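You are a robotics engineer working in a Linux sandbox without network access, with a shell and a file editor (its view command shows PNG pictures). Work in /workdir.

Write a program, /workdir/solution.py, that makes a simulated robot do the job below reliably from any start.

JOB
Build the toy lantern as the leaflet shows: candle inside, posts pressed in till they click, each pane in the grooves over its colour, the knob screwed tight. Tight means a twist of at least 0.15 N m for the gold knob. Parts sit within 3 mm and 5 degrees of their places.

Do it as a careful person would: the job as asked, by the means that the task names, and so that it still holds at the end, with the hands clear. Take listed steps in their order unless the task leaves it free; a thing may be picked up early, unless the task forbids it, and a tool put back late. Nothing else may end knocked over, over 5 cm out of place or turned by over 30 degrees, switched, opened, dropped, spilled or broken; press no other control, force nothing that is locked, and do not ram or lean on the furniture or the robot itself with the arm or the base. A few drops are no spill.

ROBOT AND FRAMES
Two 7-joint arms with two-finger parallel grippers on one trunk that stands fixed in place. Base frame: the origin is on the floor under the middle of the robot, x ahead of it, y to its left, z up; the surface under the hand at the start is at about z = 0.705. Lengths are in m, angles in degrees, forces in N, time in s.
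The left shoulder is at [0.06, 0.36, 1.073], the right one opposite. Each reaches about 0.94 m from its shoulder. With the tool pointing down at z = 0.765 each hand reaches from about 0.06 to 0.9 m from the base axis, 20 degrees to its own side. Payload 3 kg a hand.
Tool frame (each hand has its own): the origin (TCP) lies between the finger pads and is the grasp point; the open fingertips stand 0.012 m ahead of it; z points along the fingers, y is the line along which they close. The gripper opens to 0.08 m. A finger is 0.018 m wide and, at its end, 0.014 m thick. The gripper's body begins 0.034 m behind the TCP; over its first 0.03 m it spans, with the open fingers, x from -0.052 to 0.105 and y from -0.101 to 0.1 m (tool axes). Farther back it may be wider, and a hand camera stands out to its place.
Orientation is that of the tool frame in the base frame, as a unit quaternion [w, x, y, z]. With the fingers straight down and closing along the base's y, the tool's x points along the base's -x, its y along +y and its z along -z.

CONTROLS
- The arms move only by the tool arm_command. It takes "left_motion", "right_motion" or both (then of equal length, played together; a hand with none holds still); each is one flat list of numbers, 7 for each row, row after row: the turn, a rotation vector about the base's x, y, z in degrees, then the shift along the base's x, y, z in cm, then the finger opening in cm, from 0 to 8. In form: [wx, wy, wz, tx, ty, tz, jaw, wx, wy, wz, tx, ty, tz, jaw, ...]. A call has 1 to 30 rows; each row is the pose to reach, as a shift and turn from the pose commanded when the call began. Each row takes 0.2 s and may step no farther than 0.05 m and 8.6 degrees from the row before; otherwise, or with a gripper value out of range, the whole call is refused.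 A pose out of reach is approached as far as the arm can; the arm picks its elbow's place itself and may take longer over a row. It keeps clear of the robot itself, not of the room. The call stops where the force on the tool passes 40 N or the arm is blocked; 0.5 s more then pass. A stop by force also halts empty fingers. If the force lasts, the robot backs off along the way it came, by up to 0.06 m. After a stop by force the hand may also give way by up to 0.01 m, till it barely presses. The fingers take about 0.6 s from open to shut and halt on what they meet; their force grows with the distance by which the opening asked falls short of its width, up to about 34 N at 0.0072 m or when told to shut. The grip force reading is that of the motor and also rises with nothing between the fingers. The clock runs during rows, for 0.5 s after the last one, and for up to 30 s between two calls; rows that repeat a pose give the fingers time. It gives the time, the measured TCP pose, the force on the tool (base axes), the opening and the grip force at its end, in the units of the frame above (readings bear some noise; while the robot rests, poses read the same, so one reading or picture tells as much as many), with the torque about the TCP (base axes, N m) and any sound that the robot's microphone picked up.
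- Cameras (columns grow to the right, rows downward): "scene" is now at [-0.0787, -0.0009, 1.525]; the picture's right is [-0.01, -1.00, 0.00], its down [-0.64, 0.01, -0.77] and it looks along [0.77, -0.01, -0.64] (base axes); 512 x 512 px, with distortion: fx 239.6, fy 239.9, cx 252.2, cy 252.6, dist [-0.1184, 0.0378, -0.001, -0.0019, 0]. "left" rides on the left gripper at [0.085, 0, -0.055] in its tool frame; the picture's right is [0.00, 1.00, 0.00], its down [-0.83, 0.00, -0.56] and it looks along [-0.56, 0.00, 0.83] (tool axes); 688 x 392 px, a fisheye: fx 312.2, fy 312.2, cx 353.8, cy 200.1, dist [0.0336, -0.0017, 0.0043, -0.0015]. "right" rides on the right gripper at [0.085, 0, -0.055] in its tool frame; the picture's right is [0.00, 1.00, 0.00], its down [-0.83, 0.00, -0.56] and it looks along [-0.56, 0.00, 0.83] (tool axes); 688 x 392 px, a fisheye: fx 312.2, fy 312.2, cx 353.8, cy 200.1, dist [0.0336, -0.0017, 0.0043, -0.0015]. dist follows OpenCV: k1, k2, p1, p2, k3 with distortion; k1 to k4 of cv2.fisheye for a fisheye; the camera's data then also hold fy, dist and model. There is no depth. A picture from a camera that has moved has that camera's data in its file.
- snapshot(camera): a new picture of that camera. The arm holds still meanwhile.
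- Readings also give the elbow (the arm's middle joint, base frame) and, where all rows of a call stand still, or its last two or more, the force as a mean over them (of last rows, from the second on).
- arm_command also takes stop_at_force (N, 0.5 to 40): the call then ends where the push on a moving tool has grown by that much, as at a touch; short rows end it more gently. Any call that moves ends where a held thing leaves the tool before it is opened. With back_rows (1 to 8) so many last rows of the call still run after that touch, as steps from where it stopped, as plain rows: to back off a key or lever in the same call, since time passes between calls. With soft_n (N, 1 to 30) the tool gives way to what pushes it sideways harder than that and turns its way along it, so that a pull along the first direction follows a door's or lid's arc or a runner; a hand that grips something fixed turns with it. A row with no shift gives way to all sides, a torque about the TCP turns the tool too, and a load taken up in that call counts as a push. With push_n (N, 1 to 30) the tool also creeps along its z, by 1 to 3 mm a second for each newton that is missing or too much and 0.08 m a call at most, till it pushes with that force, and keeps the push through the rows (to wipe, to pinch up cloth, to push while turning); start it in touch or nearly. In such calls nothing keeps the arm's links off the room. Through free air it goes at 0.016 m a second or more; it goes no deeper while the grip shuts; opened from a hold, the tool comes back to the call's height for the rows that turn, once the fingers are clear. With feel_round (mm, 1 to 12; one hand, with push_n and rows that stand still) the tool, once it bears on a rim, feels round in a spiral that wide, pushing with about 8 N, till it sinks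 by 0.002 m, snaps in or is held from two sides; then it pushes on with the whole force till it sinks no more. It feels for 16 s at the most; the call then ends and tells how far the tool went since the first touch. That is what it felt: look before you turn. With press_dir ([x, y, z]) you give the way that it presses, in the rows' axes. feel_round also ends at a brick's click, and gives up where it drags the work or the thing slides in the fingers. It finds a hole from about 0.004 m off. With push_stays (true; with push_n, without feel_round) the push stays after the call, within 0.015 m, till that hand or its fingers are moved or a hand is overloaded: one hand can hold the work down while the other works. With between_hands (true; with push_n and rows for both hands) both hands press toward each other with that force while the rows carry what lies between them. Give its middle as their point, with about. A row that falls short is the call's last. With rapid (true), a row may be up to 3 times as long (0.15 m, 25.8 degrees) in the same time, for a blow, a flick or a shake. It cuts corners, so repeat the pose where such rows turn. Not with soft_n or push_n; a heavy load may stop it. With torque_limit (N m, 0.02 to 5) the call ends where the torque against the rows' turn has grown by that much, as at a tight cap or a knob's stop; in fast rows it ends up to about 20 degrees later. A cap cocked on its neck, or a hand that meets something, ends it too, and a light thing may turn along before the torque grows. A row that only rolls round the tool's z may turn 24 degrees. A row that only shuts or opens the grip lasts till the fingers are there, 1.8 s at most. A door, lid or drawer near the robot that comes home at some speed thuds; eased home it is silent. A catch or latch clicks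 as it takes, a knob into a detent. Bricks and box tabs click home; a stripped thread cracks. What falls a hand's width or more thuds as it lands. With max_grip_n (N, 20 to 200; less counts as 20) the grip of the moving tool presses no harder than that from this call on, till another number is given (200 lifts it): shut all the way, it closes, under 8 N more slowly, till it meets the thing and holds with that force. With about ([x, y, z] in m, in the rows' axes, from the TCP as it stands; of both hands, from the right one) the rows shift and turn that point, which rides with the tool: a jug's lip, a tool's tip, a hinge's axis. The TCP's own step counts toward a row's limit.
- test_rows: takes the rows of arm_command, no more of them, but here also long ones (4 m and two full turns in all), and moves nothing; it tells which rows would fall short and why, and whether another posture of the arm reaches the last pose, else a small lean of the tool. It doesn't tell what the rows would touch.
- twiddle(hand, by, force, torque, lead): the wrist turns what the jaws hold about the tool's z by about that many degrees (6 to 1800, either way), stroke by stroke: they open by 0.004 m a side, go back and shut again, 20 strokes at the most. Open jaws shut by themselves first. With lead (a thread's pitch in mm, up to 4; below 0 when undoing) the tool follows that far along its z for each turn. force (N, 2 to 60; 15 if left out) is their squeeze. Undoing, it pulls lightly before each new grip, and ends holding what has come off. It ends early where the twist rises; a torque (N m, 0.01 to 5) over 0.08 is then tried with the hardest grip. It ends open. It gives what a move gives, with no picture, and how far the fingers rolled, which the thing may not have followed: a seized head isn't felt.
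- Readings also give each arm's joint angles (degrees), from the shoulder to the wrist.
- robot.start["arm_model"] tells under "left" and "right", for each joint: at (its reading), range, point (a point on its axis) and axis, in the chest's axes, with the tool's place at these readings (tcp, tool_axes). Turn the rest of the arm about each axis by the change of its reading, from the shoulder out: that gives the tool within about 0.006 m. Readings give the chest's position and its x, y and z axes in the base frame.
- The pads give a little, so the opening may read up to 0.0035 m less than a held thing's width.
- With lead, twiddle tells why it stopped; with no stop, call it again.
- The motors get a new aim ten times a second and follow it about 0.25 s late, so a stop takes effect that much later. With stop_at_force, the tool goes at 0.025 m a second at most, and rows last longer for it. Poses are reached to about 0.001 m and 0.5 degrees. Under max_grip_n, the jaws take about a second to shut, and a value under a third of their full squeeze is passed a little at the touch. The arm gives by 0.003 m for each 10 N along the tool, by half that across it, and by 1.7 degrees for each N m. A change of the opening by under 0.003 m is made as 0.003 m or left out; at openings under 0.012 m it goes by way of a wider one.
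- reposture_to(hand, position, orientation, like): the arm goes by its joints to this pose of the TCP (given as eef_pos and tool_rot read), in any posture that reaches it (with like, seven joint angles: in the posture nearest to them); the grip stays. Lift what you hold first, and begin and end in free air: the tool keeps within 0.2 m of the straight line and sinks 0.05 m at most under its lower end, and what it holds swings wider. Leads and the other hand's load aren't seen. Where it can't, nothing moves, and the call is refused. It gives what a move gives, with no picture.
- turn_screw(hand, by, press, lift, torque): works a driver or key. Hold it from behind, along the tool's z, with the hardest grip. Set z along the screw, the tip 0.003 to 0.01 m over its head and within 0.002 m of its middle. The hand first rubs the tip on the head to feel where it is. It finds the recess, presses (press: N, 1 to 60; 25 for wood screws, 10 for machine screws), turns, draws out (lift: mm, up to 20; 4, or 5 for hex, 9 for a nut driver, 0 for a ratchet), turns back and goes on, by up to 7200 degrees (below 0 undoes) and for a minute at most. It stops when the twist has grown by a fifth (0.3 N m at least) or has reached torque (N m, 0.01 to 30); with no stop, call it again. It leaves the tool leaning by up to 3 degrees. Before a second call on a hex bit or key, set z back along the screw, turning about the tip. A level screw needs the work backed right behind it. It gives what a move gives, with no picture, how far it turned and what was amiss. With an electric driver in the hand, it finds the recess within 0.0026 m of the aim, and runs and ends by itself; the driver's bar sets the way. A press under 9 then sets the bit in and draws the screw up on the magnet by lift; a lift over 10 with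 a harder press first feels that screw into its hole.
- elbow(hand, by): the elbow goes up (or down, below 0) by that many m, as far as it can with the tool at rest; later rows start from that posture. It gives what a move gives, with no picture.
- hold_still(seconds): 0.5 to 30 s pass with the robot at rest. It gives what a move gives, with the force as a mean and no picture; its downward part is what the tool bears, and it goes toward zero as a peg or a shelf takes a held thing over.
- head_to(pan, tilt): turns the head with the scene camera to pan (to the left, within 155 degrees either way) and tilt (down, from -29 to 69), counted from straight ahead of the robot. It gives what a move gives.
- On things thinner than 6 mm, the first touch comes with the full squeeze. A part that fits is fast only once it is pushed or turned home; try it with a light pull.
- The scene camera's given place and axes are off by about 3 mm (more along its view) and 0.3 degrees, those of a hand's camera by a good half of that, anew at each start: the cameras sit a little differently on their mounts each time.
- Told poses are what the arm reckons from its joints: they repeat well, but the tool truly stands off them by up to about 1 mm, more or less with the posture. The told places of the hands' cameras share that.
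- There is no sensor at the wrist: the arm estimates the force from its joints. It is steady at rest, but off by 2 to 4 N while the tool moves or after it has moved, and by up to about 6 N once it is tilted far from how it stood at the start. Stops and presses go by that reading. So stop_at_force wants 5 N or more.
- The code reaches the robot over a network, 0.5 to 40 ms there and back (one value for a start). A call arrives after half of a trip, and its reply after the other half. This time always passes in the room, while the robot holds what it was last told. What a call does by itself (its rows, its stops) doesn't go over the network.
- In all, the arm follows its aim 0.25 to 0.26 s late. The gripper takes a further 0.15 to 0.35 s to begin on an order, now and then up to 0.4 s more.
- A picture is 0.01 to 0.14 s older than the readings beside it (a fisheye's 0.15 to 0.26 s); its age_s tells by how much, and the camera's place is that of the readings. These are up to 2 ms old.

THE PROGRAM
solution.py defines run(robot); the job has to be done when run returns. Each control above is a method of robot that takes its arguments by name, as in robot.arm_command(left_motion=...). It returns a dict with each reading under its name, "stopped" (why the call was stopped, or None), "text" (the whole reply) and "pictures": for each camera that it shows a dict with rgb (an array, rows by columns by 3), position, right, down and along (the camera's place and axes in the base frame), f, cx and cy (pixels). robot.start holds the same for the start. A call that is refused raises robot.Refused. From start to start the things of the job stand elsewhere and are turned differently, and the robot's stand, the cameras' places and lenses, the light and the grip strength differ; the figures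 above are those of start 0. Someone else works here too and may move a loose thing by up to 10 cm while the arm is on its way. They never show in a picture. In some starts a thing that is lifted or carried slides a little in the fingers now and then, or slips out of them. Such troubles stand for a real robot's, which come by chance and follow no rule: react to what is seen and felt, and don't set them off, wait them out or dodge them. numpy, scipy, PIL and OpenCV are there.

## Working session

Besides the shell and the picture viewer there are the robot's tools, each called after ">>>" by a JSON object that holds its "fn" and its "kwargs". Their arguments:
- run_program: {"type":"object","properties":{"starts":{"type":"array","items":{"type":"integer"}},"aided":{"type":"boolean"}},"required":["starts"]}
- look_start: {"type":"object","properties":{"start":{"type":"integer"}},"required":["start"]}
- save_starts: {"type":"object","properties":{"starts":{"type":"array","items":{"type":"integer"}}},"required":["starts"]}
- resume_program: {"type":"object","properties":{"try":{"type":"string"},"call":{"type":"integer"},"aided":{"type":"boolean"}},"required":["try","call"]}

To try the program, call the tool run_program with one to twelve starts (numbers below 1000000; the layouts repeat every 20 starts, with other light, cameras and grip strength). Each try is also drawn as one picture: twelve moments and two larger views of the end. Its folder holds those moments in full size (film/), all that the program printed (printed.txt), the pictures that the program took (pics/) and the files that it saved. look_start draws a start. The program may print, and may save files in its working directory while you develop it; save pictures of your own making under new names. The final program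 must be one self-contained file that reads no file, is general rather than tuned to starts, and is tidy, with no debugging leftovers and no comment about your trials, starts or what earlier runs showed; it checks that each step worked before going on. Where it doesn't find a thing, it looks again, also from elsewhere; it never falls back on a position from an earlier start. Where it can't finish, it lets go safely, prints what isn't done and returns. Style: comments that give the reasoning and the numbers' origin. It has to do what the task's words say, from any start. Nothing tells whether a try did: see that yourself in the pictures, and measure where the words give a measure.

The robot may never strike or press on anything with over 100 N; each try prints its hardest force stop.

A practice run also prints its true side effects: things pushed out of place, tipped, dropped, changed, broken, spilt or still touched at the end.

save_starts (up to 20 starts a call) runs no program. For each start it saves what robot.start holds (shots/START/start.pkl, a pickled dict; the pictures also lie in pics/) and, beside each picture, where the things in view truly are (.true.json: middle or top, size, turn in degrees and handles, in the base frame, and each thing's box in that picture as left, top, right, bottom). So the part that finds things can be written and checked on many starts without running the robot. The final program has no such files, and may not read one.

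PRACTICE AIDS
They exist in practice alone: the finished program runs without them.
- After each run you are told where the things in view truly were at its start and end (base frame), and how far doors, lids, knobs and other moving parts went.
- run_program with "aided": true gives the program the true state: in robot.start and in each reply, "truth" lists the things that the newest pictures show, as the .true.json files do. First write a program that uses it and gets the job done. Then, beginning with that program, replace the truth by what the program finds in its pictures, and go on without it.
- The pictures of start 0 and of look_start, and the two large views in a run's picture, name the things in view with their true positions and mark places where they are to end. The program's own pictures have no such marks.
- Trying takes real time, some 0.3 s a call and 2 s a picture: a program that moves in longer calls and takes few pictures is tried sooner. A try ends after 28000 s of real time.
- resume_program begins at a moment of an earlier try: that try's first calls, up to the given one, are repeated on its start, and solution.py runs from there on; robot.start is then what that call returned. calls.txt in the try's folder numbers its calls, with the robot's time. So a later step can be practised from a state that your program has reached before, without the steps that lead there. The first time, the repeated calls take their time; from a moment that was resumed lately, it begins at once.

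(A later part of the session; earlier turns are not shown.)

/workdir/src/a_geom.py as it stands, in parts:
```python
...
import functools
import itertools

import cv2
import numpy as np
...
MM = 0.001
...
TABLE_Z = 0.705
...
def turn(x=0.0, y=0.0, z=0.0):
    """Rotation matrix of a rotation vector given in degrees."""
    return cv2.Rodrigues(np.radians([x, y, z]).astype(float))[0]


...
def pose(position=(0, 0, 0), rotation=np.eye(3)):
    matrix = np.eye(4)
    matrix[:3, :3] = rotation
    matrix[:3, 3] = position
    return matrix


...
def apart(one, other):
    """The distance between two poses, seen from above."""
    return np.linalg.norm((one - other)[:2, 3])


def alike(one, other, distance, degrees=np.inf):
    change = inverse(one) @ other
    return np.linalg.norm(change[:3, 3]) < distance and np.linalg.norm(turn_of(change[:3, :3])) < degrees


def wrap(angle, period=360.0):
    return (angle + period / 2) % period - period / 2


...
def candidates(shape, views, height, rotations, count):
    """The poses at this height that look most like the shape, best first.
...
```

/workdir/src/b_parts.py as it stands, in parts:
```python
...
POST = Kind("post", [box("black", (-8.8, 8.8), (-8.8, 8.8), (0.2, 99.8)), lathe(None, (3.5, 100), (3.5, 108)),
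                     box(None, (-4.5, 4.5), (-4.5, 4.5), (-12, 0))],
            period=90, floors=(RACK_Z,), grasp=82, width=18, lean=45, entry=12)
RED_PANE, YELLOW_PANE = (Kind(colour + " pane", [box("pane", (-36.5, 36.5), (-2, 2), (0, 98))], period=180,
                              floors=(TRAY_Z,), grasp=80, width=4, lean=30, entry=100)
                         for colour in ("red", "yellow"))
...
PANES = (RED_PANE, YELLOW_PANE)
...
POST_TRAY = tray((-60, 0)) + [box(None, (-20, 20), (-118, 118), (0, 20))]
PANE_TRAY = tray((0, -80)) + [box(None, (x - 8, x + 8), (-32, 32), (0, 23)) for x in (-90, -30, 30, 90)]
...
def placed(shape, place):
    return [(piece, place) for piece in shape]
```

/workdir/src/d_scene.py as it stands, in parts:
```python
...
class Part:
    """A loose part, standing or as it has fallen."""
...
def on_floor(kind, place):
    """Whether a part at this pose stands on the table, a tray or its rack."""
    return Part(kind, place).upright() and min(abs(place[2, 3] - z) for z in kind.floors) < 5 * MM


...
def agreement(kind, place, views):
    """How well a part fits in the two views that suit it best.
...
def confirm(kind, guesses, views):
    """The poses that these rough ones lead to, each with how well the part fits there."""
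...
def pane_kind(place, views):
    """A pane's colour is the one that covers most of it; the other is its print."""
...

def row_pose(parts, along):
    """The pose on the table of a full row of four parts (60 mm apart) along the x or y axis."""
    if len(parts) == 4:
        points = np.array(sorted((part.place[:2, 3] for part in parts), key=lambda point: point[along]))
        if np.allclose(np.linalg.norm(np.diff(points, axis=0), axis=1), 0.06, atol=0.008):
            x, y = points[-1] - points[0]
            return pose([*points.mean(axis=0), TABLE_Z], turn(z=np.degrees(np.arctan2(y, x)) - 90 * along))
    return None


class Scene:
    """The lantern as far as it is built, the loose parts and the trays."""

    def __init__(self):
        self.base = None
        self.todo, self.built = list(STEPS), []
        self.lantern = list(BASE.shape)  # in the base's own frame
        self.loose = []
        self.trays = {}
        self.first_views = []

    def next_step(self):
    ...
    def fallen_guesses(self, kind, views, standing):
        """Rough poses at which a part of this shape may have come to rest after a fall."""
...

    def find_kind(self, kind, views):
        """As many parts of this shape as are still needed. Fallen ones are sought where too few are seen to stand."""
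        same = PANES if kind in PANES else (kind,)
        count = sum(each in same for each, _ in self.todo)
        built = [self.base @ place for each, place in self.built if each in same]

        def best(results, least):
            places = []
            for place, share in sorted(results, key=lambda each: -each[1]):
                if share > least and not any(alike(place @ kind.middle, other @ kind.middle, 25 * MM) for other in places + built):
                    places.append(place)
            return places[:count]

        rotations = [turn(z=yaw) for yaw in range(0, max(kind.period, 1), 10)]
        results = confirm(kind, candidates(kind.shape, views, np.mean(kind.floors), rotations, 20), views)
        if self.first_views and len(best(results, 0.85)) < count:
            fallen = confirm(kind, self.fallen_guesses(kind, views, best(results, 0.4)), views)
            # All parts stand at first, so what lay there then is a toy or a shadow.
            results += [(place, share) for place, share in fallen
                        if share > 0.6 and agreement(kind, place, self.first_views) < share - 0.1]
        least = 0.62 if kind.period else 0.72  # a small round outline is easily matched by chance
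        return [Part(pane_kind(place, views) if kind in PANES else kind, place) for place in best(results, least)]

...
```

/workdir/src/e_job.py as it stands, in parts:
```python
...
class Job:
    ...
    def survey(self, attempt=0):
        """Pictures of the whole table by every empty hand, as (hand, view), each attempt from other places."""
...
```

```bash
cd /workdir && cat src/e_job.py | head -290
```

```text
# ---------------------------------------------------------------- the job

class GiveUp(Exception):
    """The job can't be finished; the message says why."""


SURVEY = ((0.46, 0.12), (0.66, 0.12), (0.66, 0.42), (0.46, 0.42))  # mirrored for the right hand
SURVEY_Z = 1.02  # over the leaflet, the tallest thing within reach
PITCH, TURNS = 1.25 * MM, 6  # the knob's thread: 7.5 mm from where it takes to the seat
SETTLE = 3  # rows at rest before a picture, which is up to 0.26 s older than the readings
HAND_OVER = 400  # the trouble of passing a part from hand to hand: as much as a lean of 35 degrees
SLIDE = 31 * MM  # room kept under a carried part, which may slide down the pads this far before it drops


class Job:
    def __init__(self, robot):
        self.hands = [Hand(robot, "left"), Hand(robot, "right")]
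        self.scene = Scene()
        self.turned = 0  # how far the knob has run down its thread, in degrees

    # ------------------------------------------------------------ getting about

    def cruise(self, hand, tool):
        """The TCP's height at which the hand, turned like this, and its part clear everything."""
        depth = 18 * MM - (hand_points(0.08) @ tool[2, :3]).min()
        if hand.holds:
            points = carry(hand.grip, hand.holds.kind.points)
            depth = max(depth, SLIDE + 5 * MM - (points @ tool[2, :3]).min())
        return self.scene.top() + depth

    def fly(self, hand, target, rest=0):
        """Up, across and down. An arm that falls short often gets on from where it stopped."""
        for _ in range(2):
            z = max(self.cruise(hand, hand.now), self.cruise(hand, target))
            corners = [at_height(each, z) for each in (hand.now, target) if each[2, 3] < z - MM]
            if hand.go(*corners, target, rest=rest):
                return True
        hand.avoid(target)
        return False

    def park(self, hand, aside=0.42, height=SURVEY_Z):
        self.fly(hand, tool_at([0.46, aside * hand.side, height], 0, 15))

    def travel(self, hand, target, rest=SETTLE):
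        """Fly to the target with the other hand out of the way."""
        other = self.hands[hand is self.hands[0]]
        aside = max(0.42, target[1, 3] * other.side + 0.32)
        if not other.holds and (other.now[1, 3] * other.side < aside - 0.04 or other.now[2, 3] < SURVEY_Z - 0.03):
            self.park(other, aside)
        if not self.fly(hand, target, rest):
            raise FellShort

    # ------------------------------------------------------------ looking

    def pictures(self, hand, tools):
        """A view from each of these poses that the hand can reach."""
        views = []
        for tool in tools:
            with contextlib.suppress(FellShort):
                self.travel(hand, tool)
                views.append(hand.look())
        return views

    def survey(self, attempt=0):
        """Pictures of the whole table by every empty hand, as (hand, view), each attempt from other places."""
        ahead, aside = ((0, 0), (-0.04, -0.16), (0.06, -0.08))[attempt % 3]
        views = []
        for hand in sorted(self.hands[::-1], key=lambda each: not each.holds):
            if hand.holds:
                self.park(hand)
            else:
                hand.jaw = 0.08
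                tools = [tool_at([x + ahead, (y + aside) * hand.side, SURVEY_Z], 0, 15) for x, y in SURVEY]
                views += [(hand, view) for view in self.pictures(hand, tools)]
        return views

    def find_lantern(self):
        """Survey the table, from other places if need be, till the lantern is found."""
        for attempt in range(3):
            views = self.survey(attempt)
            if self.scene.find_lantern([view for _, view in views]):
                return views
        raise GiveUp("the lantern's base is not to be seen")

    def look_again(self, attempt=0):
        views = [view for _, view in self.survey(attempt)]
        self.scene.find_lantern(views)
        self.scene.find_parts(views)

    def begin(self):
        """Find the base, measure on it how each camera sits, then find the parts."""
        views = self.find_lantern()
        for hand in self.hands[::-1]:
            for _ in range(3):
                close = self.pictures(hand, [tool_at(self.scene.base[:3, 3] + 0.14 * UP, yaw * hand.side)
                                             for yaw in (0, 45, -45)])
                base, share = calibrate(hand, close, self.scene.base) if len(close) > 1 else (None, 0)
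                if share > 0.7:
                    self.scene.base = base
                    break
                hand.mount = np.zeros(6)
                views = self.find_lantern()
            else:
                raise GiveUp("the cameras could not be checked on the base")
        for hand, view in views:
            view.set_mount(hand.mount)
        self.scene.find_parts([view for _, view in views])

    def see_lantern(self, view, shape, shift, others=()):
        """Update the lantern's pose from a picture. Tells whether it is there."""
        scene = self.scene
        guess = pose([*scene.base[:2, 3], BASE_Z], turn(z=yaw_of(scene.base)))
        base, share = fit(shape, guess, [view], (shift, shift, 1, 0.1, 0.1, shift / 2),
                          (12, 6, 3, 2) if shift > 2 else (4, 2), others)
        if share > 0.45:
            scene.base = base
        return share > 0.45

    def see_grip(self, hand, view):
        """Check how the part lies in the fingers, held upright: its weight may have drawn it down the pads."""
        part, others = hand.holds.part, self.scene.near(hand.now)
        frame = pose(view.tool[:3, 3], turn(z=hand.yaw(view.tool)))  # y along the closing line, z up
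        shape = moved(part.kind.shape, inverse(frame) @ view.tool @ hand.grip)
        if part.kind in PANES:  # seen edge on, it shows only how it leans sideways
            found, _ = fit(shape, frame, [view], (0.3, 0.2, 0.4, 0.3, 0.2, 0.5), (4, 2), others)
        else:
            spread = np.array([1.2, 0.4, 1, 0.3, 0.5, part.kind.period > 0])
            found, share = fit(shape, frame, [view], spread, (6, 3, 2), others)
            spread += [0, 0, 5, 0, 0, 0] if part.upright() else [3, 0, 5, 0, 5, 0]  # one that lay was carried askew
            slid, slid_share = fit(shape, frame, [view], spread, (24, 12, 6, 3, 2), others)
            if slid_share > share + 0.04:
                found = slid
        hand.grip = inverse(view.tool) @ found @ inverse(frame) @ view.tool @ hand.grip

    # ------------------------------------------------------------ picking

    def fetch(self, kind, place):
        """Take a part of this kind out of its rack or off the table, and return the hand that holds it."""
        for attempt in range(9):
            hand, grasp = self.choose_grasp([part for part in self.scene.loose if part.kind is kind], place)
            try:
                planned = grasp and grasp.tool()
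                if grasp and self.sight(hand, grasp):
                    if not alike(planned, grasp.tool(), 12 * MM, 10):  # there may be no room for that grasp now
                        continue
                    if self.grip(hand, grasp):
                        self.scene.loose.remove(grasp.part)
                        hand.rise(24 * MM)
                        holder = self.hand_on(hand, place) if grasp.handed_on else hand
                        if holder:
                            return holder
                        self.put_back(hand)
            except FellShort:
                hand.avoid(planned)
                continue
            self.look_again(attempt)
        raise GiveUp(f"no {kind.name} could be found and picked up")

    def choose_seat(self, hand, grasp, grip, place, relief):
        """Of the part's turns that look alike in its place, the one easiest for the hand, after its trouble."""
        kind = grasp.kind
        liked = hand.middle + 110 if kind is KNOB else None  # with room for a first stroke
        seats = [place @ pose(rotation=turn(z=yaw)) for yaw in range(0, 360, kind.period or 15)]
        tools = [shifted(self.scene.base @ each @ inverse(grip), kind.short * UP) for each in seats]
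        return min(((trouble(hand, tool, grasp.opening, relief, liked), each) for tool, each in zip(tools, seats)),
                   key=lambda each: each[0])

    def choose_grasp(self, parts, place):
        """The empty hand and its grasp on one of the parts that are easiest, both where that is and where it goes.

        Both are None if there is no room for the fingers round any of the parts."""
        at_lantern, seat_trouble = Relief(self.scene.things(), self.scene.base[:3, 3]), {}
        busy = [(box(None, *each), hand.now) for hand in self.hands if hand.holds for each in hand_boxes(hand.width)]
        choices = [(np.inf, None, None)]
        for part in parts:
            relief = Relief(self.scene.things(but=part) + busy, part.place[:3, 3])
            for hand, grasp in itertools.product([hand for hand in self.hands if not hand.holds], part.grasps()):
                tool, key = grasp.tool(), (hand, part.upright(), grasp.lean)
                if key not in seat_trouble:
                    seat_trouble[key] = HAND_OVER if grasp.handed_on else \
                        self.choose_seat(hand, grasp, inverse(tool) @ part.place, place, at_lantern)[0]
                # Each hand keeps to its own side, and leaves to the other what that can reach too.
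                inward = -hand.side * tool[1, 3]
                choices.append((trouble(hand, tool, grasp.opening, relief) + seat_trouble[key]
                                + 200 * (inward > 0.03) + 100 * inward, hand, grasp))
        return min(choices, key=lambda each: each[0])[1:]

    def sight(self, hand, grasp):
        """Look at the part from aside, then from just over it till two looks agree. False if it is gone."""
        part, kind, tool = grasp.part, grasp.kind, grasp.tool()
        hand.jaw = grasp.opening
        if not (kind is POST and part.upright()):  # a standing post shows its turn best face on
            tool = pose(tool[:3, 3], turn(z=np.copysign(35, hand.middle - hand.yaw(tool))) @ tool[:3, :3])
        self.travel(hand, hand.eased(backed(tool, self.cruise(hand, tool) + 15 * MM)))
        views = []
        for _ in range(4):
            before, others = part.place, self.scene.near(part.place, but=part)
            views = [*views[-1:], hand.look()]
            found, _ = refine(kind, before, views, others)
            if fit(kind.shape, found, views[-1:], slack(kind, 0.7, 1, on_floor(kind, found)), (3, 2), others)[1] < 0.5:
                return False
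            part.place = found
            if len(views) > 1 and alike(before, found, 5.5 * MM, 6):
                return True
            over = drawn(grasp.tool(), part.heights().max() + 27 * MM)  # fingertips clear of it
            if not (hand.go(at_height(over, max(hand.now[2, 3], over[2, 3]))) and hand.sink(over, 12, rest=SETTLE)):
                raise FellShort
        return False

    def grip(self, hand, grasp):
        """Sink onto the part under the hand and shut the fingers. False if they miss it."""
        tool, start = grasp.tool(), hand.now[2, 3]
        hand.go(drawn(tool, start - 5 * MM), rest=1)
        hand.sink(drawn(tool, tool[2, 3] - 5 * MM * grasp.by_edges), 8, rest=1)  # for a flat pane, down to the table
        if hand.now[2, 3] < tool[2, 3] + 3 * MM:
            hand.set_jaw(0)
        if hand.jaw > 0 or abs(hand.width - grasp.width) > 3 * MM:
            hand.set_jaw(grasp.opening)
            hand.go(drawn(hand.now, start), step=0.01)
            hand.avoid(tool, 0.01)
            return False
        # The pads centre the part between them and turn its flats their way.
        held = inverse(hand.now) @ grasp.part.place
        nominal = inverse(tool) @ grasp.part.place
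        swing = turn_of(held[:3, :3] @ nominal[:3, :3].T)[1]
        slide = (held @ inverse(nominal))[:3, 3] * [1, 0, 1]
        hand.holds, hand.grip = grasp, pose(slide, turn(y=swing)) @ nominal
        return True

    def hand_on(self, giver, place):
        """Hold a toppled part upright before the robot, and take it from above with the other hand.

        Returns that hand, or None if it didn't get the part."""
        kind, toppled = giver.holds.kind, giver.holds.part
        if giver.grip[0, 2] > 0:  # a pane's end that is nearer the camera becomes its foot
            giver.grip, toppled.place = upended(kind, giver.grip), upended(kind, toppled.place)
        level = pose([0.55, 0, 0], giver.grip[:3, :3].T)  # both arms reach there with room at their joints
        level = pose(level[:3, 3], turn(z=-110 * giver.side - giver.yaw(level)) @ level[:3, :3])
        with contextlib.suppress(FellShort):
            self.travel(giver, at_height(level, self.cruise(giver, level)))
            part = Part(kind, giver.now @ giver.grip)
            taker, grasp = self.choose_grasp([part], place)
            if not grasp:
                return None
            taker.jaw = grasp.opening
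            over = at_height(grasp.tool(), part.heights().max() + 32 * MM)
            aside = pose(over[:3, 3] + 30 * MM * UP, turn(z=-30 * taker.side * (kind in PANES)) @ over[:3, :3])
            self.park(taker, height=aside[2, 3])
            views = self.pictures(taker, [aside, over])
            # The giver's pads hold it square, but it may have swung or slid between them.
            closing = np.abs(giver.grip[1, :3])
            part.place, share = fit(kind.shape, part.place, views, (*(3 - 2 * closing), *(0.3 + 2.7 * closing)),
                                    others=placed(fingers(giver.width), giver.now))
            if len(views) == 2 and share > 0.4 and self.grip(taker, grasp):
                opening, giver.holds = giver.holds.opening, None
                giver.set_jaw(opening)
                giver.go(giver.now @ pose(-0.08 * UP), step=0.02)
                spot = (toppled.place @ kind.middle)[:2, 3]  # free now, should it have to be put back
                part.place = pose([*spot, TABLE_Z - kind.points[:, 2].min()], part.place[:3, :3])
                return taker
            taker.rise(0.06)
        return None

    def put_back(self, hand):
        """Set the part down where it was taken, so that it stands straight again."""
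        part = hand.holds.part
        tool = part.place @ inverse(hand.grip)
        self.travel(hand, shifted(tool, (SLIDE + 20 * MM) * UP))
        hand.sink(shifted(tool, -2 * MM * UP), 8)
        self.let_go(hand)
        self.scene.loose.append(part)

    def let_go(self, hand):
        """Open in two steps, so as not to flick the part, and draw the fingers off it."""
        grasp, hand.holds = hand.holds, None
        hand.set_jaw(min(hand.width + 5 * MM, 0.08))
        hand.set_jaw(grasp.opening)
        hand.rise(max(grasp.kind.top - grasp.kind.grasp, 0) + 22 * MM, rest=SETTLE)

    # ------------------------------------------------------------ putting in

    def aim(self, hand, place):
        """Bring the part over its seat, measuring the lantern and the grip on the way.

        Returns the tool's pose with the part seated."""
        kind, scene = hand.holds.kind, self.scene
        broad = kind is ROOF  # it hides what lies under it, so it is held aside at first
        for _ in range(5):
```

```bash
cd /workdir && cat src/e_job.py | tail -n +291
```

```text
            _, chosen = self.choose_seat(hand, hand.holds, hand.grip, place, Relief(scene.things(), scene.base[:3, 3]))

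            def seated():
                return scene.base @ chosen @ inverse(hand.grip)

            high = backed(seated(), self.cruise(hand, seated()))
            aside = high[:3, 1] * np.sign(-high[:3, 1] @ hand.outward(high))
            views = self.pictures(hand, [hand.eased(shifted(high, 0.16 * broad * aside))])
            if not views:
                hand.avoid(high)
                continue
            self.see_grip(hand, views[0])
            if not self.see_lantern(views[0], scene.lantern, 6, hand.load()):
                self.find_lantern()
                continue
            hover = shifted(seated(), (kind.entry + SLIDE) * UP)
            if not hand.go(at_height(hover, max(hover[2, 3], hand.now[2, 3])), hover, rest=SETTLE):
                hand.avoid(hover)
                continue
            view = hand.look()
            self.see_grip(hand, view)
            if broad or self.see_lantern(view, scene.lantern, 2, hand.load()):
                return seated()
        raise GiveUp(f"the {kind.name} could not be brought over its place")

    def enter(self, hand, seated):
        """Start the part into its hole or grooves or onto the rod, feeling for it if it is blocked."""
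        kind, rim = hand.holds.kind, seated[2, 3] + hand.holds.kind.entry
        hand.clicked, self.turned = False, 0
        over = at_height(seated, rim + 2.5 * MM)
        # The joints settle up to 0.5 mm off, so the aim is mended just over the rim.
        free = hand.sink(over, 8, rest=2) and (apart(hand.now, over) < 0.4 * MM or hand.sink(over, rest=2))
        if free:
            hand.sink(at_height(seated, rim - min(kind.entry + 3 * MM, 14 * MM)))
        touch = hand.now[2, 3]
        if touch > rim + 6 * MM:  # it has slid in the fingers, and feeling round would only twist it there
            return False
        entered = rim - (2 if kind is KNOB else 3) * MM  # the knob's thread stops it 3.5 mm down the rod
        if touch > entered and not hand.clicked:
            hand.play([hand.now] * 3, push_n=8, feel_round=3)
        return hand.clicked or hand.now[2, 3] <= max(entered, touch - 2.8 * MM)

    def press_home(self, hand, seated):
        """Take a part that has entered the rest of the way down. Tells whether it may be let go."""
        kind = hand.holds.kind
        if kind is KNOB:
            self.start_thread(hand, seated)
            return True
        end = seated[2, 3] + (kind.short or -3 * MM)
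        if hand.now[2, 3] > end + 5 * MM and not hand.clicked:
            hand.sink(at_height(hand.now, end), 8)
        if kind is POST:
            for force in (12, 20, 30, 38):
                if not hand.clicked:
                    hand.play([hand.now] * 8, push_n=force)
            return hand.clicked
        if hand.now[2, 3] > end + 5 * MM:
            hand.play([hand.now] * 10, push_n=10)
        return kind not in PANES or hand.now[2, 3] < end + kind.entry / 2  # else it may have missed a groove

    def holds_fast(self, hand, seated):
        """Draw the part back by 6 mm. If the lantern comes along with a post, or the roof with the knob,
        the part is in after all and is set down again."""
        kind, scene = hand.holds.kind, self.scene
        if kind is KNOB:
            self.start_thread(hand, seated)
        start = hand.now
        hand.rise(MM + max(hand.force[2], 0) * 0.55 * MM)  # a push has bent the arm by 0.55 mm/N
        hand.go(shifted(start, 6 * MM * UP), step=4 * MM, rest=SETTLE)
        if kind not in (POST, KNOB):
            return False
        shape = scene.lantern if kind is POST else moved(ROOF.shape, seat(0, 0, 100))
        found, share = fit(shape, shifted(scene.base, 3 * MM * UP), [hand.look()], (2, 2, 4, 1, 1, 15), others=hand.load())
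        if (found @ inverse(scene.base) @ start)[2, 3] - start[2, 3] < 3 * MM and share > 0.4:
            return False
        hand.sink(shifted(start, -2 * MM * UP))
        return True

    def put_in(self, hand, place):
        """Two tries at getting the part home. If it won't go, it is put back to be taken anew."""
        for _ in range(2):
            seated = self.aim(hand, place)
            if (self.enter(hand, seated) and self.press_home(hand, seated)) or self.holds_fast(hand, seated):
                return True
        self.put_back(hand)
        return False

    def take_again(self, kind, place):
        """Grip, with the tool upright, a part that stands at this place in the lantern but isn't home."""
        scene = self.scene
        part, relief = Part(kind, scene.base @ place), Relief(scene.things(), scene.base[:3, 3])
        hand, grasp = min(((hand, grasp) for hand in self.hands for grasp in part.grasps() if grasp.lean == 0),
                          key=lambda each: trouble(each[0], each[1].tool(), each[1].opening, relief))
        hand.jaw = grasp.opening
        self.travel(hand, at_height(grasp.tool(), part.heights().max() + 32 * MM))
        self.see_lantern(hand.look(), scene.lantern + moved(kind.shape, place), 3)
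        part.place = scene.base @ place
        if not self.grip(hand, grasp):
            raise Slipped(hand)
        return hand

    # ------------------------------------------------------------ the knob

    def start_thread(self, hand, seated):
        """Centre the knob on the rod and give it a first 40 degrees."""
        hand.go(at_height(seated, hand.now[2, 3]), push_n=6)
        self.turned -= hand.roll(-40, 8, push_n=6)

    def screw(self, hand):
        """Run the knob down its thread in strokes of the wrist, and tighten it. Tells whether it is tight.

        A push keeps the light lantern from turning along (each newton is good for 0.02 N m) but
        takes from the pads' hold on the knob, so several are tried."""
        seated = hand.now[:3, 3] - (TURNS - self.turned / 360) * PITCH * UP
        first, level, pushes = len(hand.twists) - 3, None, itertools.cycle((11, 14, 9))
        while self.turned < (TURNS + 2.5) * 360:
            before = hand.yaw(hand.now)
            room, free = before - hand.middle + 145, TURNS * 360 - 25 - self.turned
            tight = False
            if room < 35:
                self.regrip(hand, seated + max(TURNS - self.turned / 360, 0) * PITCH * UP)
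                continue
            if free > 5:
                hand.roll(-min(room, free), push_n=6)
            else:
                level = np.median(hand.twists[first:]) if level is None else level  # while it still ran freely
                tight = self.tighten(hand, level, next(pushes))
            self.turned += max(before - hand.yaw(hand.now), 5)
            if tight and self.turned > TURNS * 360 + 25:
                hand.play([pose(hand.now[:3, 3], turn(z=3) @ hand.now[:3, :3])] * 6, push_n=6)  # take the strain off
                return True
        return False

    def regrip(self, hand, middle):
        """Open, turn the wrist back as far as it goes and take the knob again."""
        knob, hand.holds = hand.holds, None
        hand.set_jaw(knob.opening)
        hand.go(tool_at(middle + 6 * MM * UP, hand.yaw(hand.now)))  # a push leaves the arm's aim some mm deeper
        hand.roll(hand.middle + 145 - hand.yaw(hand.now))
        hand.go(tool_at(middle, hand.middle + 145))
        hand.holds = knob
        hand.set_jaw(0)

    @staticmethod
    def tighten(hand, level, push):
        """Turn on by 15 degrees, and tell whether the knob holds against the twist asked for.

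        Each move shifts the twist's reading by chance, by some 0.08 N m. So a high reading is
        followed by small steps, and the mean of eight must lie 0.21 N m over the free-running
        level: the 0.15 N m asked for and twice the mean's scatter."""
        for count in range(1, 9):
            hand.play([pose(hand.now[:3, 3], turn(z=-(2 if count > 1 else 15) * share) @ hand.now[:3, :3])
                       for share in (0.5, 1, 1)], push_n=push)
            if np.mean(hand.twists[-count:]) - level < 0.09 + 0.12 * count / 8:
                return False
        return True

    # ------------------------------------------------------------ checking

    def inspect(self, hand, kind, place):
        """How high the part stands over its seat, or None if it isn't there, seen from up to three sides."""
        scene = self.scene
        seat_now = scene.base @ place
        x, y = (seat_now - scene.base)[:2, 3]
        # A pane has been seen edge on so far: it is looked at from across the lantern.
        yaws = np.degrees(np.arctan2(y, x)) + np.array([-40, 40]) if kind in PANES else hand.middle + np.array([0, 90])
        height = max(seat_now[2, 3] + kind.top + 42 * MM, self.cruise(hand, tool_at(UP, 0)))
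        liked = (hand.yaw(hand.now) + hand.middle) / 2
        tools = sorted((tool_at([*seat_now[:2, 3], height], yaw) for yaw in yaws), key=lambda each: abs(hand.yaw(each) - liked))
        for tool in [None] * (kind not in PANES) + tools:
            for view in [hand.look()] if tool is None else self.pictures(hand, [tool]):
                self.see_lantern(view, scene.lantern + moved(kind.shape, place), 3)
                want, fits = scene.base @ place, []
                for gap in np.arange(0, kind.entry + MM, 7 * MM):
                    if not fits or fits[0][1] < 0.8:
                        fits.append(fit(kind.shape, shifted(want, gap * UP), [view], (0.5, 0.5, 3, 0.3, 0.3, 0.3),
                                        others=scene.near(want)))
                found, share = max(fits, key=lambda each: each[1] + 0.1 * (each is fits[0]))
                if share > 0.5 and apart(found, want) < 3 * MM:
                    return found[2, 3] - want[2, 3]
        return None

    def see_home(self, hand, kind, place, done):
        """Check the part that was let go, and press or screw it on if need be. False if it isn't there.

        done: whether the work on it ended well."""
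        for _ in range(3):
            gap = self.inspect(hand, kind, place)
            if gap is None:
                return kind is POST and hand.clicked
            if done and gap < 2.5 * MM:
                return True
            hand = self.take_again(kind, shifted(place, max(gap, 0) * UP))
            if kind is KNOB:
                self.turned = min(self.turned, (TURNS + 1.5 - gap / PITCH) * 360)  # the gap is known to 1.5 turns
                done = self.screw(hand)
            else:
                hand.clicked, done = False, True
                hand.play([hand.now] * 3, push_n=10, feel_round=3)
                self.press_home(hand, self.scene.base @ place @ inverse(hand.grip))
            self.let_go(hand)
        raise GiveUp(f"the {kind.name} is in its place, but won't go home")

    def build_in(self, kind, place):
        """Fetch a part of this kind and put it into its place, till it is seen to sit there."""
        for _ in range(6):
            try:
                hand = self.fetch(kind, place)
                if not self.put_in(hand, place):
                    continue
                # A leaning hand can't screw: it lets go, and the knob is taken again.
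                done = kind is not KNOB or (tilt_of(hand.now) > 178 and self.screw(hand))
                self.let_go(hand)
            except Slipped as slip:
                hand, done = slip.args[0], kind not in (POST, KNOB)
                hand.clicked = False
                hand.set_jaw(min(kind.width + 18 * MM, 0.08))
                if apart(hand.now, self.scene.base @ place) > 30 * MM:  # else it may have dropped into its place
                    self.look_again()
                    continue
            with contextlib.suppress(Slipped):
                if self.see_home(hand, kind, place, done):
                    self.scene.add(kind, place)
                    return
            self.look_again()
        raise GiveUp(f"the {kind.name} doesn't stay in the fingers or won't go into its place")

    def build(self):
        self.begin()
        while self.scene.todo:
            self.build_in(*self.scene.next_step())

    def clear_away(self):
        """Put down what is still held, and take both hands away."""
        for hand in self.hands:
            with contextlib.suppress(FellShort, Slipped):
                if hand.holds:
                    self.put_back(hand)
            self.park(hand)


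def run(robot):
    job = Job(robot)
    try:
        job.build()
        print("The lantern is built and its knob is tight.")
    except (GiveUp, FellShort, robot.Refused) as reason:
        missing = ", ".join(kind.name for kind, _ in job.scene.todo)
        print(f"Not finished: {reason}. Not built in: {missing}.")
    job.clear_away()
```

```bash
cd /workdir && cat dev/build.sh dev/hooks.py dev/t21.py dev/t19.py dev/t17.py dev/e10.py
```

```text
#!/bin/bash
cd /workdir
if [ "$1" = final ]; then cat src/*.py > solution.py; else cat src/*.py dev/hooks.py $1 > solution.py; fi
python3 -m py_compile solution.py


# ======== dev hooks
import time as _time, json as _json, sys as _sys
_log = open('log.txt', 'w')
_state = {'pic': 0, 'calls': -2, 'quiet': 0}
def LOG(*a):
    _log.write(' '.join(str(x) for x in a) + '\n'); _log.flush()
np.set_printoptions(suppress=True, linewidth=200)
def p6(T):
    R = T[:3, :3] if T[2, 2] > -0.5 else T[:3, :3] @ DOWN
    if abs(T[2, 1]) > .8: R = T[:3, :3] @ turn(x=-90)
    return '[' + ' '.join(f'{x:.1f}' for x in np.r_[T[:3, 3]*1000, turn_of(R @ turn(z=-yaw_of(R)))[:2], yaw_of(R)]) + ']'
_take_in = Hand.take_in
_known = ('t:', 'left_', 'right_', 'left joints', 'right joints', 'chest', 'head pan', 'stop')
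_last = {}
_TN = {'candle': 'toy candle', 'post': 'lantern post', 'red pane': 'red picture pane', 'yellow pane': 'yellow picture pane', 'square roof': 'square lantern roof', 'bead': 'green lantern bead', 'round roof': 'round lantern roof', 'knob': 'gold knob'}
def _take(self, reply):
    try:
        return _take_in(self, reply)
    finally:
        if reply is not _last.get(self.name):
            _last[self.name] = reply
            _state['calls'] += 1
            extra = [l for l in reply['text'].split('\n') if l and not l.startswith(_known)]
            tr = ''
            if self.holds and 'truth' in reply:
                c = [o for o in reply['truth'] if o['name'] == _TN[self.holds.kind.name]]
                if c:
                    o = min(c, key=lambda o: np.linalg.norm(np.array(o['centre']) - self.now[:3, 3]))
                    tr = f"T{np.round(carry(inverse(self.now), o['centre'])*1000).astype(int).tolist()} tilt {o['tilt']}"
            LOG(f"    c{_state['calls']} t{reply['t']:.0f}", self.name[0], p6(self.now), 'F', *reply[self.name+'_ft_force'], 'Tz', reply[self.name+'_torque'][2], 'w', round(self.width*1000, 1), (reply['stopped'] or '').split('; the comm')[0].replace('the force on the tool changed by as much as was asked','TOUCH').replace('stopped in ',''), extra or '', tr)
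            if 'truth' in reply:
                with open('truth.txt', 'a') as f: f.write(_json.dumps([_state['calls'], [(o['name'], o.get('centre'), o.get('yaw'), o.get('tilt')) for o in reply['truth']]]) + '\n')
Hand.take_in = _take
_look = Hand.look
def _lk(self):
    v = _look(self); _state['pic'] += 1; _state['calls'] += 1; v.number = _state['pic']
    with open('views.txt', 'a') as f: f.write(_json.dumps([v.number, self.name, self.width, list(self.mount)]) + '\n')
    return v
Hand.look = _lk
_fit = fit
def fit(shape, guess, views, spread, *a, **k):
    r = _fit(shape, guess, views, spread, *a, **k)
    who = _sys._getframe(1).f_code.co_name
    if not _state['quiet'] and who not in ('calibrate', '<listcomp>', 'refine', 'best_of'):
        LOG('   fit', who, [getattr(v, 'number', 0) for v in views], p6(r[0]), 'd', p6(inverse(guess) @ r[0]), f'{r[1]:.2f}')
        with open('fits.txt', 'a') as f: f.write(_json.dumps([who, [getattr(v, 'number', 0) for v in views], guess.tolist(), r[0].tolist(), r[1]]) + '\n')
    return r
_refine = refine
def refine(kind, guess, views, *a, **k):
    r = _refine(kind, guess, views, *a, **k)
    if not _state['quiet']: LOG('   refine', kind.name, [v.number for v in views], p6(r[0]), 'd', p6(inverse(guess) @ r[0]), f'{r[1]:.2f}')
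    return r
import pickle as _pickle, base64 as _b64
_KINDS = {k.name: k for k in (CANDLE, POST, RED_PANE, YELLOW_PANE, ROOF, BEAD, ROUND_ROOF, KNOB)}
def _dump(job, name):
    s = job.scene
    d = dict(base=s.base, built=[i for i, st in enumerate(STEPS) if not any(st[1] is t[1] for t in s.todo)], loose=[(p.kind.name, p.place) for p in s.loose], trays={k: v[0][1] for k, v in s.trays.items()},
             hands=[dict(mount=h.mount, jaw=h.jaw, holds=h.holds and (h.holds.kind.name, h.holds.part.place), grip=h.grip) for h in job.hands])
    with open('states.txt', 'a') as f: f.write(f"{_state['calls']} {name} {_b64.b64encode(_pickle.dumps(d)).decode()}\n")
def _restore(job, text):
    d = _pickle.loads(_b64.b64decode(text)); s = job.scene
    s.first_views = [job.hands[0].look()]
    s.base = d['base']
    for i in (range(d['built']) if isinstance(d['built'], int) else d['built']): s.add(*STEPS[i])
    s.loose = [Part(_KINDS[n], p) for n, p in d['loose']]
    s.trays = {k: placed((PANE_TRAY, POST_TRAY)[k], v) for k, v in d['trays'].items()}
    for h, e in zip(job.hands, d['hands']):
        h.mount, h.jaw, h.holds, h.grip = e['mount'], e['jaw'], e['holds'] and Grasp(Part(_KINDS[e['holds'][0]], e['holds'][1]), 0, 0, _KINDS[e['holds'][0]].grasp), e['grip']
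def _wrap(cls, name, quiet=False, after=None):
    f = getattr(cls, name)
    def g(self, *a, **k):
        LOG('>', name, *[getattr(x, 'name', None) or getattr(getattr(x, 'kind', None), 'name', '') for x in a])
        _state['quiet'] += quiet
        if name in ('build_in', 'aim', 'enter', 'screw'): _dump(self, name)
        try: r = f(self, *a, **k)
        finally: _state['quiet'] -= quiet
        if isinstance(r, (bool, np.bool_, float, str)) or after or name == 'inspect': LOG('<', name, round(r*1000, 1) if isinstance(r, float) else r if isinstance(r, (bool, np.bool_, str)) else '', after(self) if after else '')
        return r
    setattr(cls, name, g)
_wrap(Scene, 'find_lantern', True, lambda s: p6(s.base) if s.base is not None else '')
_wrap(Scene, 'find_parts', True, lambda s: ' '.join(p.kind.name + p6(p.place) + ('' if p.upright() else 'FALLEN') for p in s.loose) + f' trays {len(s.trays)}')
for _n in [n for n, v in vars(Job).items() if callable(v) and not n.startswith('_') and not isinstance(v, staticmethod) and n not in ('cruise', 'travel', 'fly', 'park', 'see_lantern', 'see_grip', 'tighten', 'pictures', 'choose_grasp', 'choose_seat', 'put_in', 'look_again', 'start_thread')]:
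    _wrap(Job, _n)
_calibrate = calibrate
def calibrate(hand, *a):
    r = _calibrate(hand, *a); LOG('   calibrated', hand.name, p6(r[0]), round(r[1], 2), np.round(hand.mount * [1e3, 1e3, 1e3, 1, 1, 1], 2)); return r
# first-survey statistics: share of the true parts and of the best false candidate, per kind
exec(open('/workdir/dev/vis.py').read())
TN={'candle':'toy candle','post':'lantern post','red pane':'picture pane','square roof':'square lantern roof','bead':'green lantern bead','round roof':'round lantern roof','knob':'gold knob'}
KINDS={k.name:k for k,_ in STEPS}
for d in [d for a in sys.argv[1:] for d in sorted(glob.glob(f'/workdir/runs/{a}*'))]:
    V=list(runviews(d,range(1,9)).values()); M={json.loads(l)[1]:json.loads(l)[3] for l in open(d+'/views.txt')}
    [v.set_mount(np.array(M['right' if i<4 else 'left'])) for i,v in enumerate(V)]
    T=[(n,np.array(ce)) for l in open(d+'/truth.txt') for c,t in [json.loads(l)] if c<20 for n,ce,y,tl in t if ce]
    out=[]
    for name,tn in TN.items():
        K=KINDS[name]; R=confirm(K,candidates(K.shape,V,np.mean(K.floors),[turn(z=y) for y in range(0,max(K.period,1),10)],20),V)
        tr={tuple(np.round(c[:2],2)):c for n,c in T if n.endswith(tn)}
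        best={}; false=0
        for p,s in R:
            k=[k for k,c in tr.items() if np.linalg.norm(c[:2]-p[:2,3])<.025]
            if k: best[k[0]]=max(best.get(k[0],(0,0)),(s,tilt_of(p)))
            else: false=max(false,s)
        out.append(f"{name[:6]} {len(best)}:{min(best.values(),default=(0,0))[0]:.2f}/{false:.2f}"+('T' if any(t>5 for s,t in best.values()) else ''))
    print(d[-8:],' '.join(out),flush=True)
# offline: t19.py RUN N : redo the N-th find_parts of a run (0 = first) with the present code; list against truth
exec(open('/workdir/dev/vis.py').read())
import time,base64,re
TN={'candle':'toy candle','post':'lantern post','red pane':'red picture pane','yellow pane':'yellow picture pane','square roof':'square lantern roof','bead':'green lantern bead','round roof':'round lantern roof','knob':'gold knob'}
KINDS={k.name:k for k,_ in STEPS}
def load(run,N):
    d=glob.glob(f'/workdir/runs/{run}*')[0]; L=open(d+'/log.txt').read().split('\n')
    idx=[i for i,l in enumerate(L) if l.startswith('> find_parts')][N]
    start=max(i for i,l in enumerate(L[:idx]) if l.startswith('> survey'))
    calls=[int(m) for l in L[start:idx] for m in re.findall(r'^    c(\d+) ',l)]
    # view number = order of pictures; a picture's call number follows a move
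    allc=[int(m) for l in L for m in re.findall(r'^    c(\d+) ',l)]
    pics=[c for c in range(1,max(allc)+2) if c not in set(allc)]
    ns=[i+1 for i,c in enumerate(pics) if calls[0]<c<=calls[-1]+1]
    V=list(runviews(d,ns).values())
    sc=Scene(); sc.first_views=list(runviews(d,range(1,9)).values()); M={json.loads(l)[1]:json.loads(l)[3] for l in open(d+'/views.txt')}
    [v.set_mount(np.array(M['right' if i<4 else 'left'])) for i,v in enumerate(sc.first_views)]
    st=[l.split() for l in open(d+'/states.txt') if int(l.split()[0])<=calls[0]][-1]; D=pickle.loads(base64.b64decode(st[2]))
    sc.base=D['base']
    for i in D['built']: sc.add(*STEPS[i])
    sc.loose=[Part(KINDS[n],p) for n,p in D['loose']]
    sc.trays={k:placed((PANE_TRAY,POST_TRAY)[k],v) for k,v in D['trays'].items()}
    T={}
    for l in open(d+'/truth.txt'):
        c,t=json.loads(l)
        if calls[min(2,len(calls)-1)]<=c<=calls[-1]+2:
            for n,ce,y,tl in t:
                if n in TN.values() and ce and ce[2]>.6: T[(n,tuple(round(x,2) for x in ce))]=(n,np.array(ce),tl)
    return d,V,sc,T
class FakeRobot:
    start={**{f'{h}_{k}':v for h in('left','right') for k,v in dict(tool_rot=[0,0,1,0],eef_pos=[.5,0,1],ft_force=[0,0,0],torque=[0,0,0],grip_width=.08).items()},'text':''}
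if __name__=='__main__':
  ims=[]
  for run,N in zip(sys.argv[1::2],sys.argv[2::2]):
    d,V,sc,T=load(run,int(N)); t0=time.time(); sc.find_lantern(V); sc.find_parts(V); print('==',d[-12:],N,len(V),'views',round(time.time()-t0),'s')
    job=Job(FakeRobot); job.scene=sc
    for p in sc.loose:
        pts=p.kind.points; c=carry(p.place,(pts.min(0)+pts.max(0))/2)
        c_=[(np.linalg.norm(o[1]-c),k) for k,o in T.items() if o[0]==TN[p.kind.name]]
        e,k=min(c_) if c_ else (9,None); o=T.pop(k) if e<.03 else None
        if o is None or e>.004 or abs(o[2]-tilt_of(p.place))>4 or not p.upright():
            h,g=job.choose_grasp([p],[s for k,s in STEPS if k is p.kind][0])
            print('  ',p.kind.name,np.round(c*1000),'tilt',round(tilt_of(p.place)),'FALSE' if o is None else f"err {np.round((c-o[1])*1000)} true tilt {o[2]}",f'agree {agreement(p.kind,p.place,V):.2f}',
                  g and f'{h.name} lean {g.lean} edges {g.by_edges} tooltilt {180-tilt_of(g.tool()):.0f} room {Relief(sc.things(but=p),c).room(carry(g.tool(),hand_points(g.opening)))}')
            v=min(V,key=lambda v:np.linalg.norm(v.project(c)-[344,150])); ims.append(overlay(v,[(p.kind.shape,p.place)],size=300,gain=150))
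    for o in T.values():
        if all(np.linalg.norm(o[1][:2]-(sc.base@s)[:2,3])>.01 for k,s in sc.built):
            print('   MISSED',o[0],o[1],o[2]); v=min(V,key=lambda v:np.linalg.norm(v.project(o[1])-[344,150])); ims.append(overlay(v,[([box(None,(-1,1),(-1,1),(-1,1))],pose(o[1]))],size=300,pad=70,gain=150))
  if ims: save('/tmp/a.png',ims,5)
# offline: find dropped parts in the survey views of forced-drop runs
exec(open('/workdir/dev/vis.py').read())
import time,base64
TN={'candle':'toy candle','post':'lantern post','red pane':'red picture pane','yellow pane':'yellow picture pane','square roof':'square lantern roof','bead':'green lantern bead','round roof':'round lantern roof','knob':'gold knob'}
ims=[]
for d in [d for a in sys.argv[1:] for d in sorted(glob.glob(f'/workdir/runs/{a}*'))]:
    E=json.load(open(d+'/final_truth.json')); ns=[n for n,_ in E][:8]
    V=list(runviews(d,ns).values())
    T={}
    for n,t in E:
        for o in t or []:
            if o['name'] in TN.values() and o['centre'][2]>.6: T[(o['name'],tuple(round(c,2) for c in o['centre']))]=o
    sc=Scene(); sc.first_views=list(runviews(d,range(1,9)).values()); M={json.loads(l)[1]:json.loads(l)[3] for l in open(d+'/views.txt')}; [v.set_mount(np.array(M['right' if i<4 else 'left'])) for i,v in enumerate(sc.first_views)]; t0=time.time(); ok=sc.find_lantern(V); sc.find_parts(V); print('==',d[-12:],ok,round(time.time()-t0,1),'s')
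    for p in sc.loose:
        pts=p.kind.points; c=carry(p.place,(pts.min(0)+pts.max(0))/2)
        c_=[(np.linalg.norm(np.array(o['centre'])-c),k) for k,o in T.items() if o['name']==TN[p.kind.name]]
        e,k=min(c_) if c_ else (9,None)
        o=T.pop(k) if e<.03 else None
        if o is None or e>.003 or abs(o['tilt']-tilt_of(p.place))>4 or not p.upright():
            seen=showing(V,p.kind.shape,p.place)
            extra=f"stubs {stubs_fit(p.place,seen):.1f} vs {stubs_fit(upended(POST,p.place),seen):.1f}" if p.kind is POST and tilt_of(p.place)>60 else ''
            extra+=f' agree {agreement(p.kind,p.place,V):.2f} first {agreement(p.kind,p.place,sc.first_views):.2f}'
            print('  ',p.kind.name,np.round(c*1000),'tilt',round(tilt_of(p.place)),'FALSE' if o is None else f"err {np.round((c-o['centre'])*1000)} true tilt {o['tilt']}",extra)
            v=min(V,key=lambda v:np.linalg.norm(v.project(c)-[344,150]))
            ims.append(overlay(v,[(p.kind.shape,p.place)],size=260,gain=150))
    for o in T.values(): print('   MISSED',o['name'],o['centre'],o['tilt'])
save('/tmp/a.png',ims,6)

# whole job with forced drops (each step with chance CHANCE[kind], once)
import random
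CHANCE = {'candle': .6, 'post': .4, 'red pane': .45, 'yellow pane': .45, 'square roof': .15, 'bead': .3, 'round roof': .4, 'knob': .4}
_aim2 = Job.aim
_seen, _rng = set(), []
def _aim_drop(job, hand, place):
    if not _rng: _rng.append(random.Random(int(abs(job.scene.base[0, 3]) * 1e7)))
    rng = _rng[0]
    if id(place) not in _seen:
        _seen.add(id(place))
        if rng.random() < CHANCE[hand.holds.kind.name]:
            other = job.hands[hand is job.hands[0]]; job.park(other)
            target = job.scene.base @ place @ inverse(hand.grip)
            z = job.cruise(hand, hand.now)
            way = [at_height(hand.now, z), hand.eased(at_height(pose(target[:3, 3], hand.now[:3, :3]), z))]
            poses = hand.line(hand.now, way[0], 0.04); up = len(poses); poses += hand.line(way[0], way[1], 0.04)
            k = rng.randrange(2, up + 3) if rng.random() < 0.7 else rng.randrange(2, len(poses))
            poses = poses[:k + 4][:30]
            rows = []
            for i, each in enumerate(poses):
                rows += [*turn_of(each[:3, :3] @ hand.now[:3, :3].T), *(100 * (each[:3, 3] - hand.now[:3, 3])), 100 * min(hand.width + 0.008, 0.08) if i >= k - 1 else 0]
            LOG('DROP', hand.holds.kind.name, 'at row', k, 'of', up)
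            hand.take_in(hand.robot.arm_command(**{hand.name + '_motion': [round(float(v), 4) for v in rows]}))
            hand.set_jaw(0)
    return _aim2(job, hand, place)
Job.aim = _aim_drop
```

```bash
cd /workdir && python3 - <<'EOF'
import re
p='src/d_scene.py'; s=open(p).read()
old=s[s.index('def row_pose(parts, along):'):s.index('class Scene:')]
new='''def row_pose(places, along):
    """The pose on the table of a full row of four parts (60 mm apart) along the x or y axis, or None."""
    if len(places) == 4:
        points = np.array(sorted((place[:2, 3] for place in places), key=lambda point: point[along]))
        if np.allclose(np.linalg.norm(np.diff(points, axis=0), axis=1), 0.06, atol=0.008):
            x, y = points[-1] - points[0]
            return pose([*points.mean(axis=0), TABLE_Z], turn(z=np.degrees(np.arctan2(y, x)) - 90 * along))
    return None


def square_up(posts, earlier):
    """Posts stand square in their rack, 60 mm apart: the row tells their turn better than each alone."""
    for part, old in itertools.product(posts, earlier):
        if apart(part.place, old.place) < 8 * MM:
            part.place = pose(part.place[:3, 3], old.place[:3, :3])
    for one, other in sorted(itertools.combinations(posts, 2), key=lambda two: apart(two[0].place, two[1].place)):
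        if abs(wrap(apart(one.place, other.place), 0.06)) < 5 * MM:
            x, y = (one.place - other.place)[:2, 3]
            for part in (one, other):
                part.place = pose(part.place[:3, 3], turn(z=np.degrees(np.arctan2(y, x))))


'''
s=s.replace(old,new)
s=s.replace('''        self.trays = {}
        self.first_views = []
''','''        self.trays = {}
        self.first_views, self.first_parts = [], []  # the table before anything was touched
''')
old=s[s.index('    def find_kind(self, kind, views):'):]
new='''    def is_part(self, kind, place, share):
        """False for a toy, a shadow or a drawing: a thing that fitted as well at first, where no part stood."""
        middle = place @ kind.middle
        return (any(alike(middle, part.place @ part.kind.middle, 25 * MM) for part in self.first_parts)
                or agreement(kind, place, self.first_views) < share - 0.1)

    def find_kind(self, kind, views):
        """As many parts of this shape as are still needed. Fallen ones are sought where too few are seen to stand."""
        same = PANES if kind in PANES else (kind,)
        count = sum(each in same for each, _ in self.todo)
        built = [self.base @ place for each, place in self.built if each in same]
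        least = 0.62 if kind.period else 0.72  # a small round outline is easily matched by chance

        def best(results, least):
            places = []
            for place, share in sorted(results, key=lambda each: -each[1]):
                taken = any(alike(place @ kind.middle, other @ kind.middle, 25 * MM) for other in places + built)
                if share > least and not taken and (not self.first_views or self.is_part(kind, place, share)):
                    places.append(place)
            return places

        rotations = [turn(z=yaw) for yaw in range(0, max(kind.period, 1), 10)]
        results = confirm(kind, candidates(kind.shape, views, np.mean(kind.floors), rotations, 20), views)
        if self.first_views and len(best(results, 0.85)) < count:
            results += confirm(kind, self.fallen_guesses(kind, views, best(results, 0.4)), views)
        places = best(results, least)[:count]
        if count == 4:  # four that stand in a row are in their rack, even if one of them is hard to see
            along, tray_shape = (1, POST_TRAY) if kind is POST else (0, PANE_TRAY)
            for four in itertools.combinations([each for each in best(results, 0.5) if on_floor(kind, each)], 4):
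                if row_pose(four, along) is not None:
                    places, self.trays[along] = four, placed(tray_shape, row_pose(four, along))
                    break
        return [Part(pane_kind(place, views) if kind in PANES else kind, place) for place in places]

    def racked_posts(self):
        return [part for part in self.loose if part.kind is POST and on_floor(POST, part.place)]

    def find_parts(self, views):
        """Look for all parts that are not built in yet. Tells whether they and both trays are found."""
        earlier = self.racked_posts()
        kinds = dict.fromkeys(RED_PANE if kind in PANES else kind for kind, _ in self.todo)
        self.loose = [part for kind in kinds for part in self.find_kind(kind, views)]
        square_up(self.racked_posts(), earlier)
        return len(self.trays) == 2 and Counter(part.kind for part in self.loose) == Counter(kind for kind, _ in self.todo)

    def remember(self, views):
        """Keep how the untouched table looks, to tell later what has changed."""
        self.first_views, self.first_parts = views, [Part(part.kind, part.place) for part in self.loose]
'''
s=s.replace(old,new)
open(p,'w').write(s)
p='src/a_geom.py'; s=open(p).read()
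s=s.replace('import itertools\n','import itertools\nfrom collections import Counter\n',1)
open(p,'w').write(s)
p='src/e_job.py'; s=open(p).read()
s=s.replace('''        self.scene.find_parts([view for _, view in views])

    def see_lantern''','''        views = [view for _, view in views]
        for attempt in (1, 2, None):
            if self.scene.find_parts(views) or attempt is None:
                break
            views += [view for _, view in self.survey(attempt)]
        self.scene.remember(views)

    def see_lantern''')
open(p,'w').write(s)
EOF
cat dev/vis.py | head -60
```

```text
import sys,glob,pickle,json,os
import numpy as np, cv2
from PIL import Image
G={}
src=''.join(open(f).read() for f in sorted(glob.glob('/workdir/src/*.py')))
exec(compile(src,'src_all','exec'),globals())
def loadpic(f):
    if f.endswith('.pkl'): return list(pickle.load(open(f,'rb'))['pictures'].values())[0]
    p=json.load(open(f[:-4]+'.json')); p['rgb']=np.array(Image.open(f).convert('RGB')); return p
def overlay(view,things,scale=2,crop=True,gain=130,hand=False,pad=25,edges=False,size=None):
    im=np.clip(view.rgb**0.8*gain,0,255).astype(np.uint8)
    P=[]
    for shape,place in things+([([p for p,_ in view.hand[1:]],view.tool)] if hand else []):
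        for pc in shape:
            pts,px,n=outline(view,pc,place,2.0)
            hid=view.hidden(carry(place,pts),[(o,place) for o in shape if o is not pc],pc.colour) if pc.colour!='hand' else np.zeros(len(px),bool)
            P.append((px,hid))
    allp=np.concatenate([p for p,h in P])
    x0,y0,x1,y1=0,0,im.shape[1],im.shape[0]
    if crop:
        x0,y0=np.maximum(allp.min(0)-pad,0).astype(int); x1,y1=np.minimum(allp.max(0)+pad,[x1,y1]).astype(int)
    if size: scale=size/max(x1-x0,y1-y0)
    im=cv2.resize(im[y0:y1,x0:x1],None,fx=scale,fy=scale,interpolation=cv2.INTER_CUBIC)
    for px,hid in P:
        for p,h in zip(px,hid):
            q=((p-[x0,y0]+.5)*scale-.5)
            if abs(q).max()<5000: cv2.circle(im,(int(q[0]*16),int(q[1]*16)),14 if not h else 6,(0,255,255) if not h else (0,0,255),-1,cv2.LINE_AA,4)
    return im[::-1,::-1]
def save(f,ims,cols=2):
    h=max(i.shape[0] for i in ims); w=max(i.shape[1] for i in ims)
    o=np.zeros((h*((len(ims)+cols-1)//cols),w*cols,3),np.uint8)
    for n,i in enumerate(ims): o[h*(n//cols):h*(n//cols)+i.shape[0],w*(n%cols):w*(n%cols)+i.shape[1]]=i
    Image.fromarray(o).save(f)
def p6(T): return np.round(np.r_[T[:3,3]*1000,turn_of(T[:3,:3]@turn(z=-yaw_of(T)))[:2],yaw_of(T)],2)
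np.set_printoptions(suppress=True,linewidth=200)
def runviews(run,nums=None):
    d=glob.glob(f'/workdir/runs/{run}*')[0] if not os.path.isdir(run) else run
    fs=[f for f in sorted(glob.glob(d+'/pics/*.png'),key=lambda f:int(os.path.basename(f).split('_')[0])) if not os.path.basename(f).startswith('000')]
    out={}
    for l,f in zip(open(d+'/views.txt'),fs):
        n,h,w,m=json.loads(l)[:4]
        if nums is None or n in nums: out[n]=View(loadpic(f),w,np.array(m))
    return out
```

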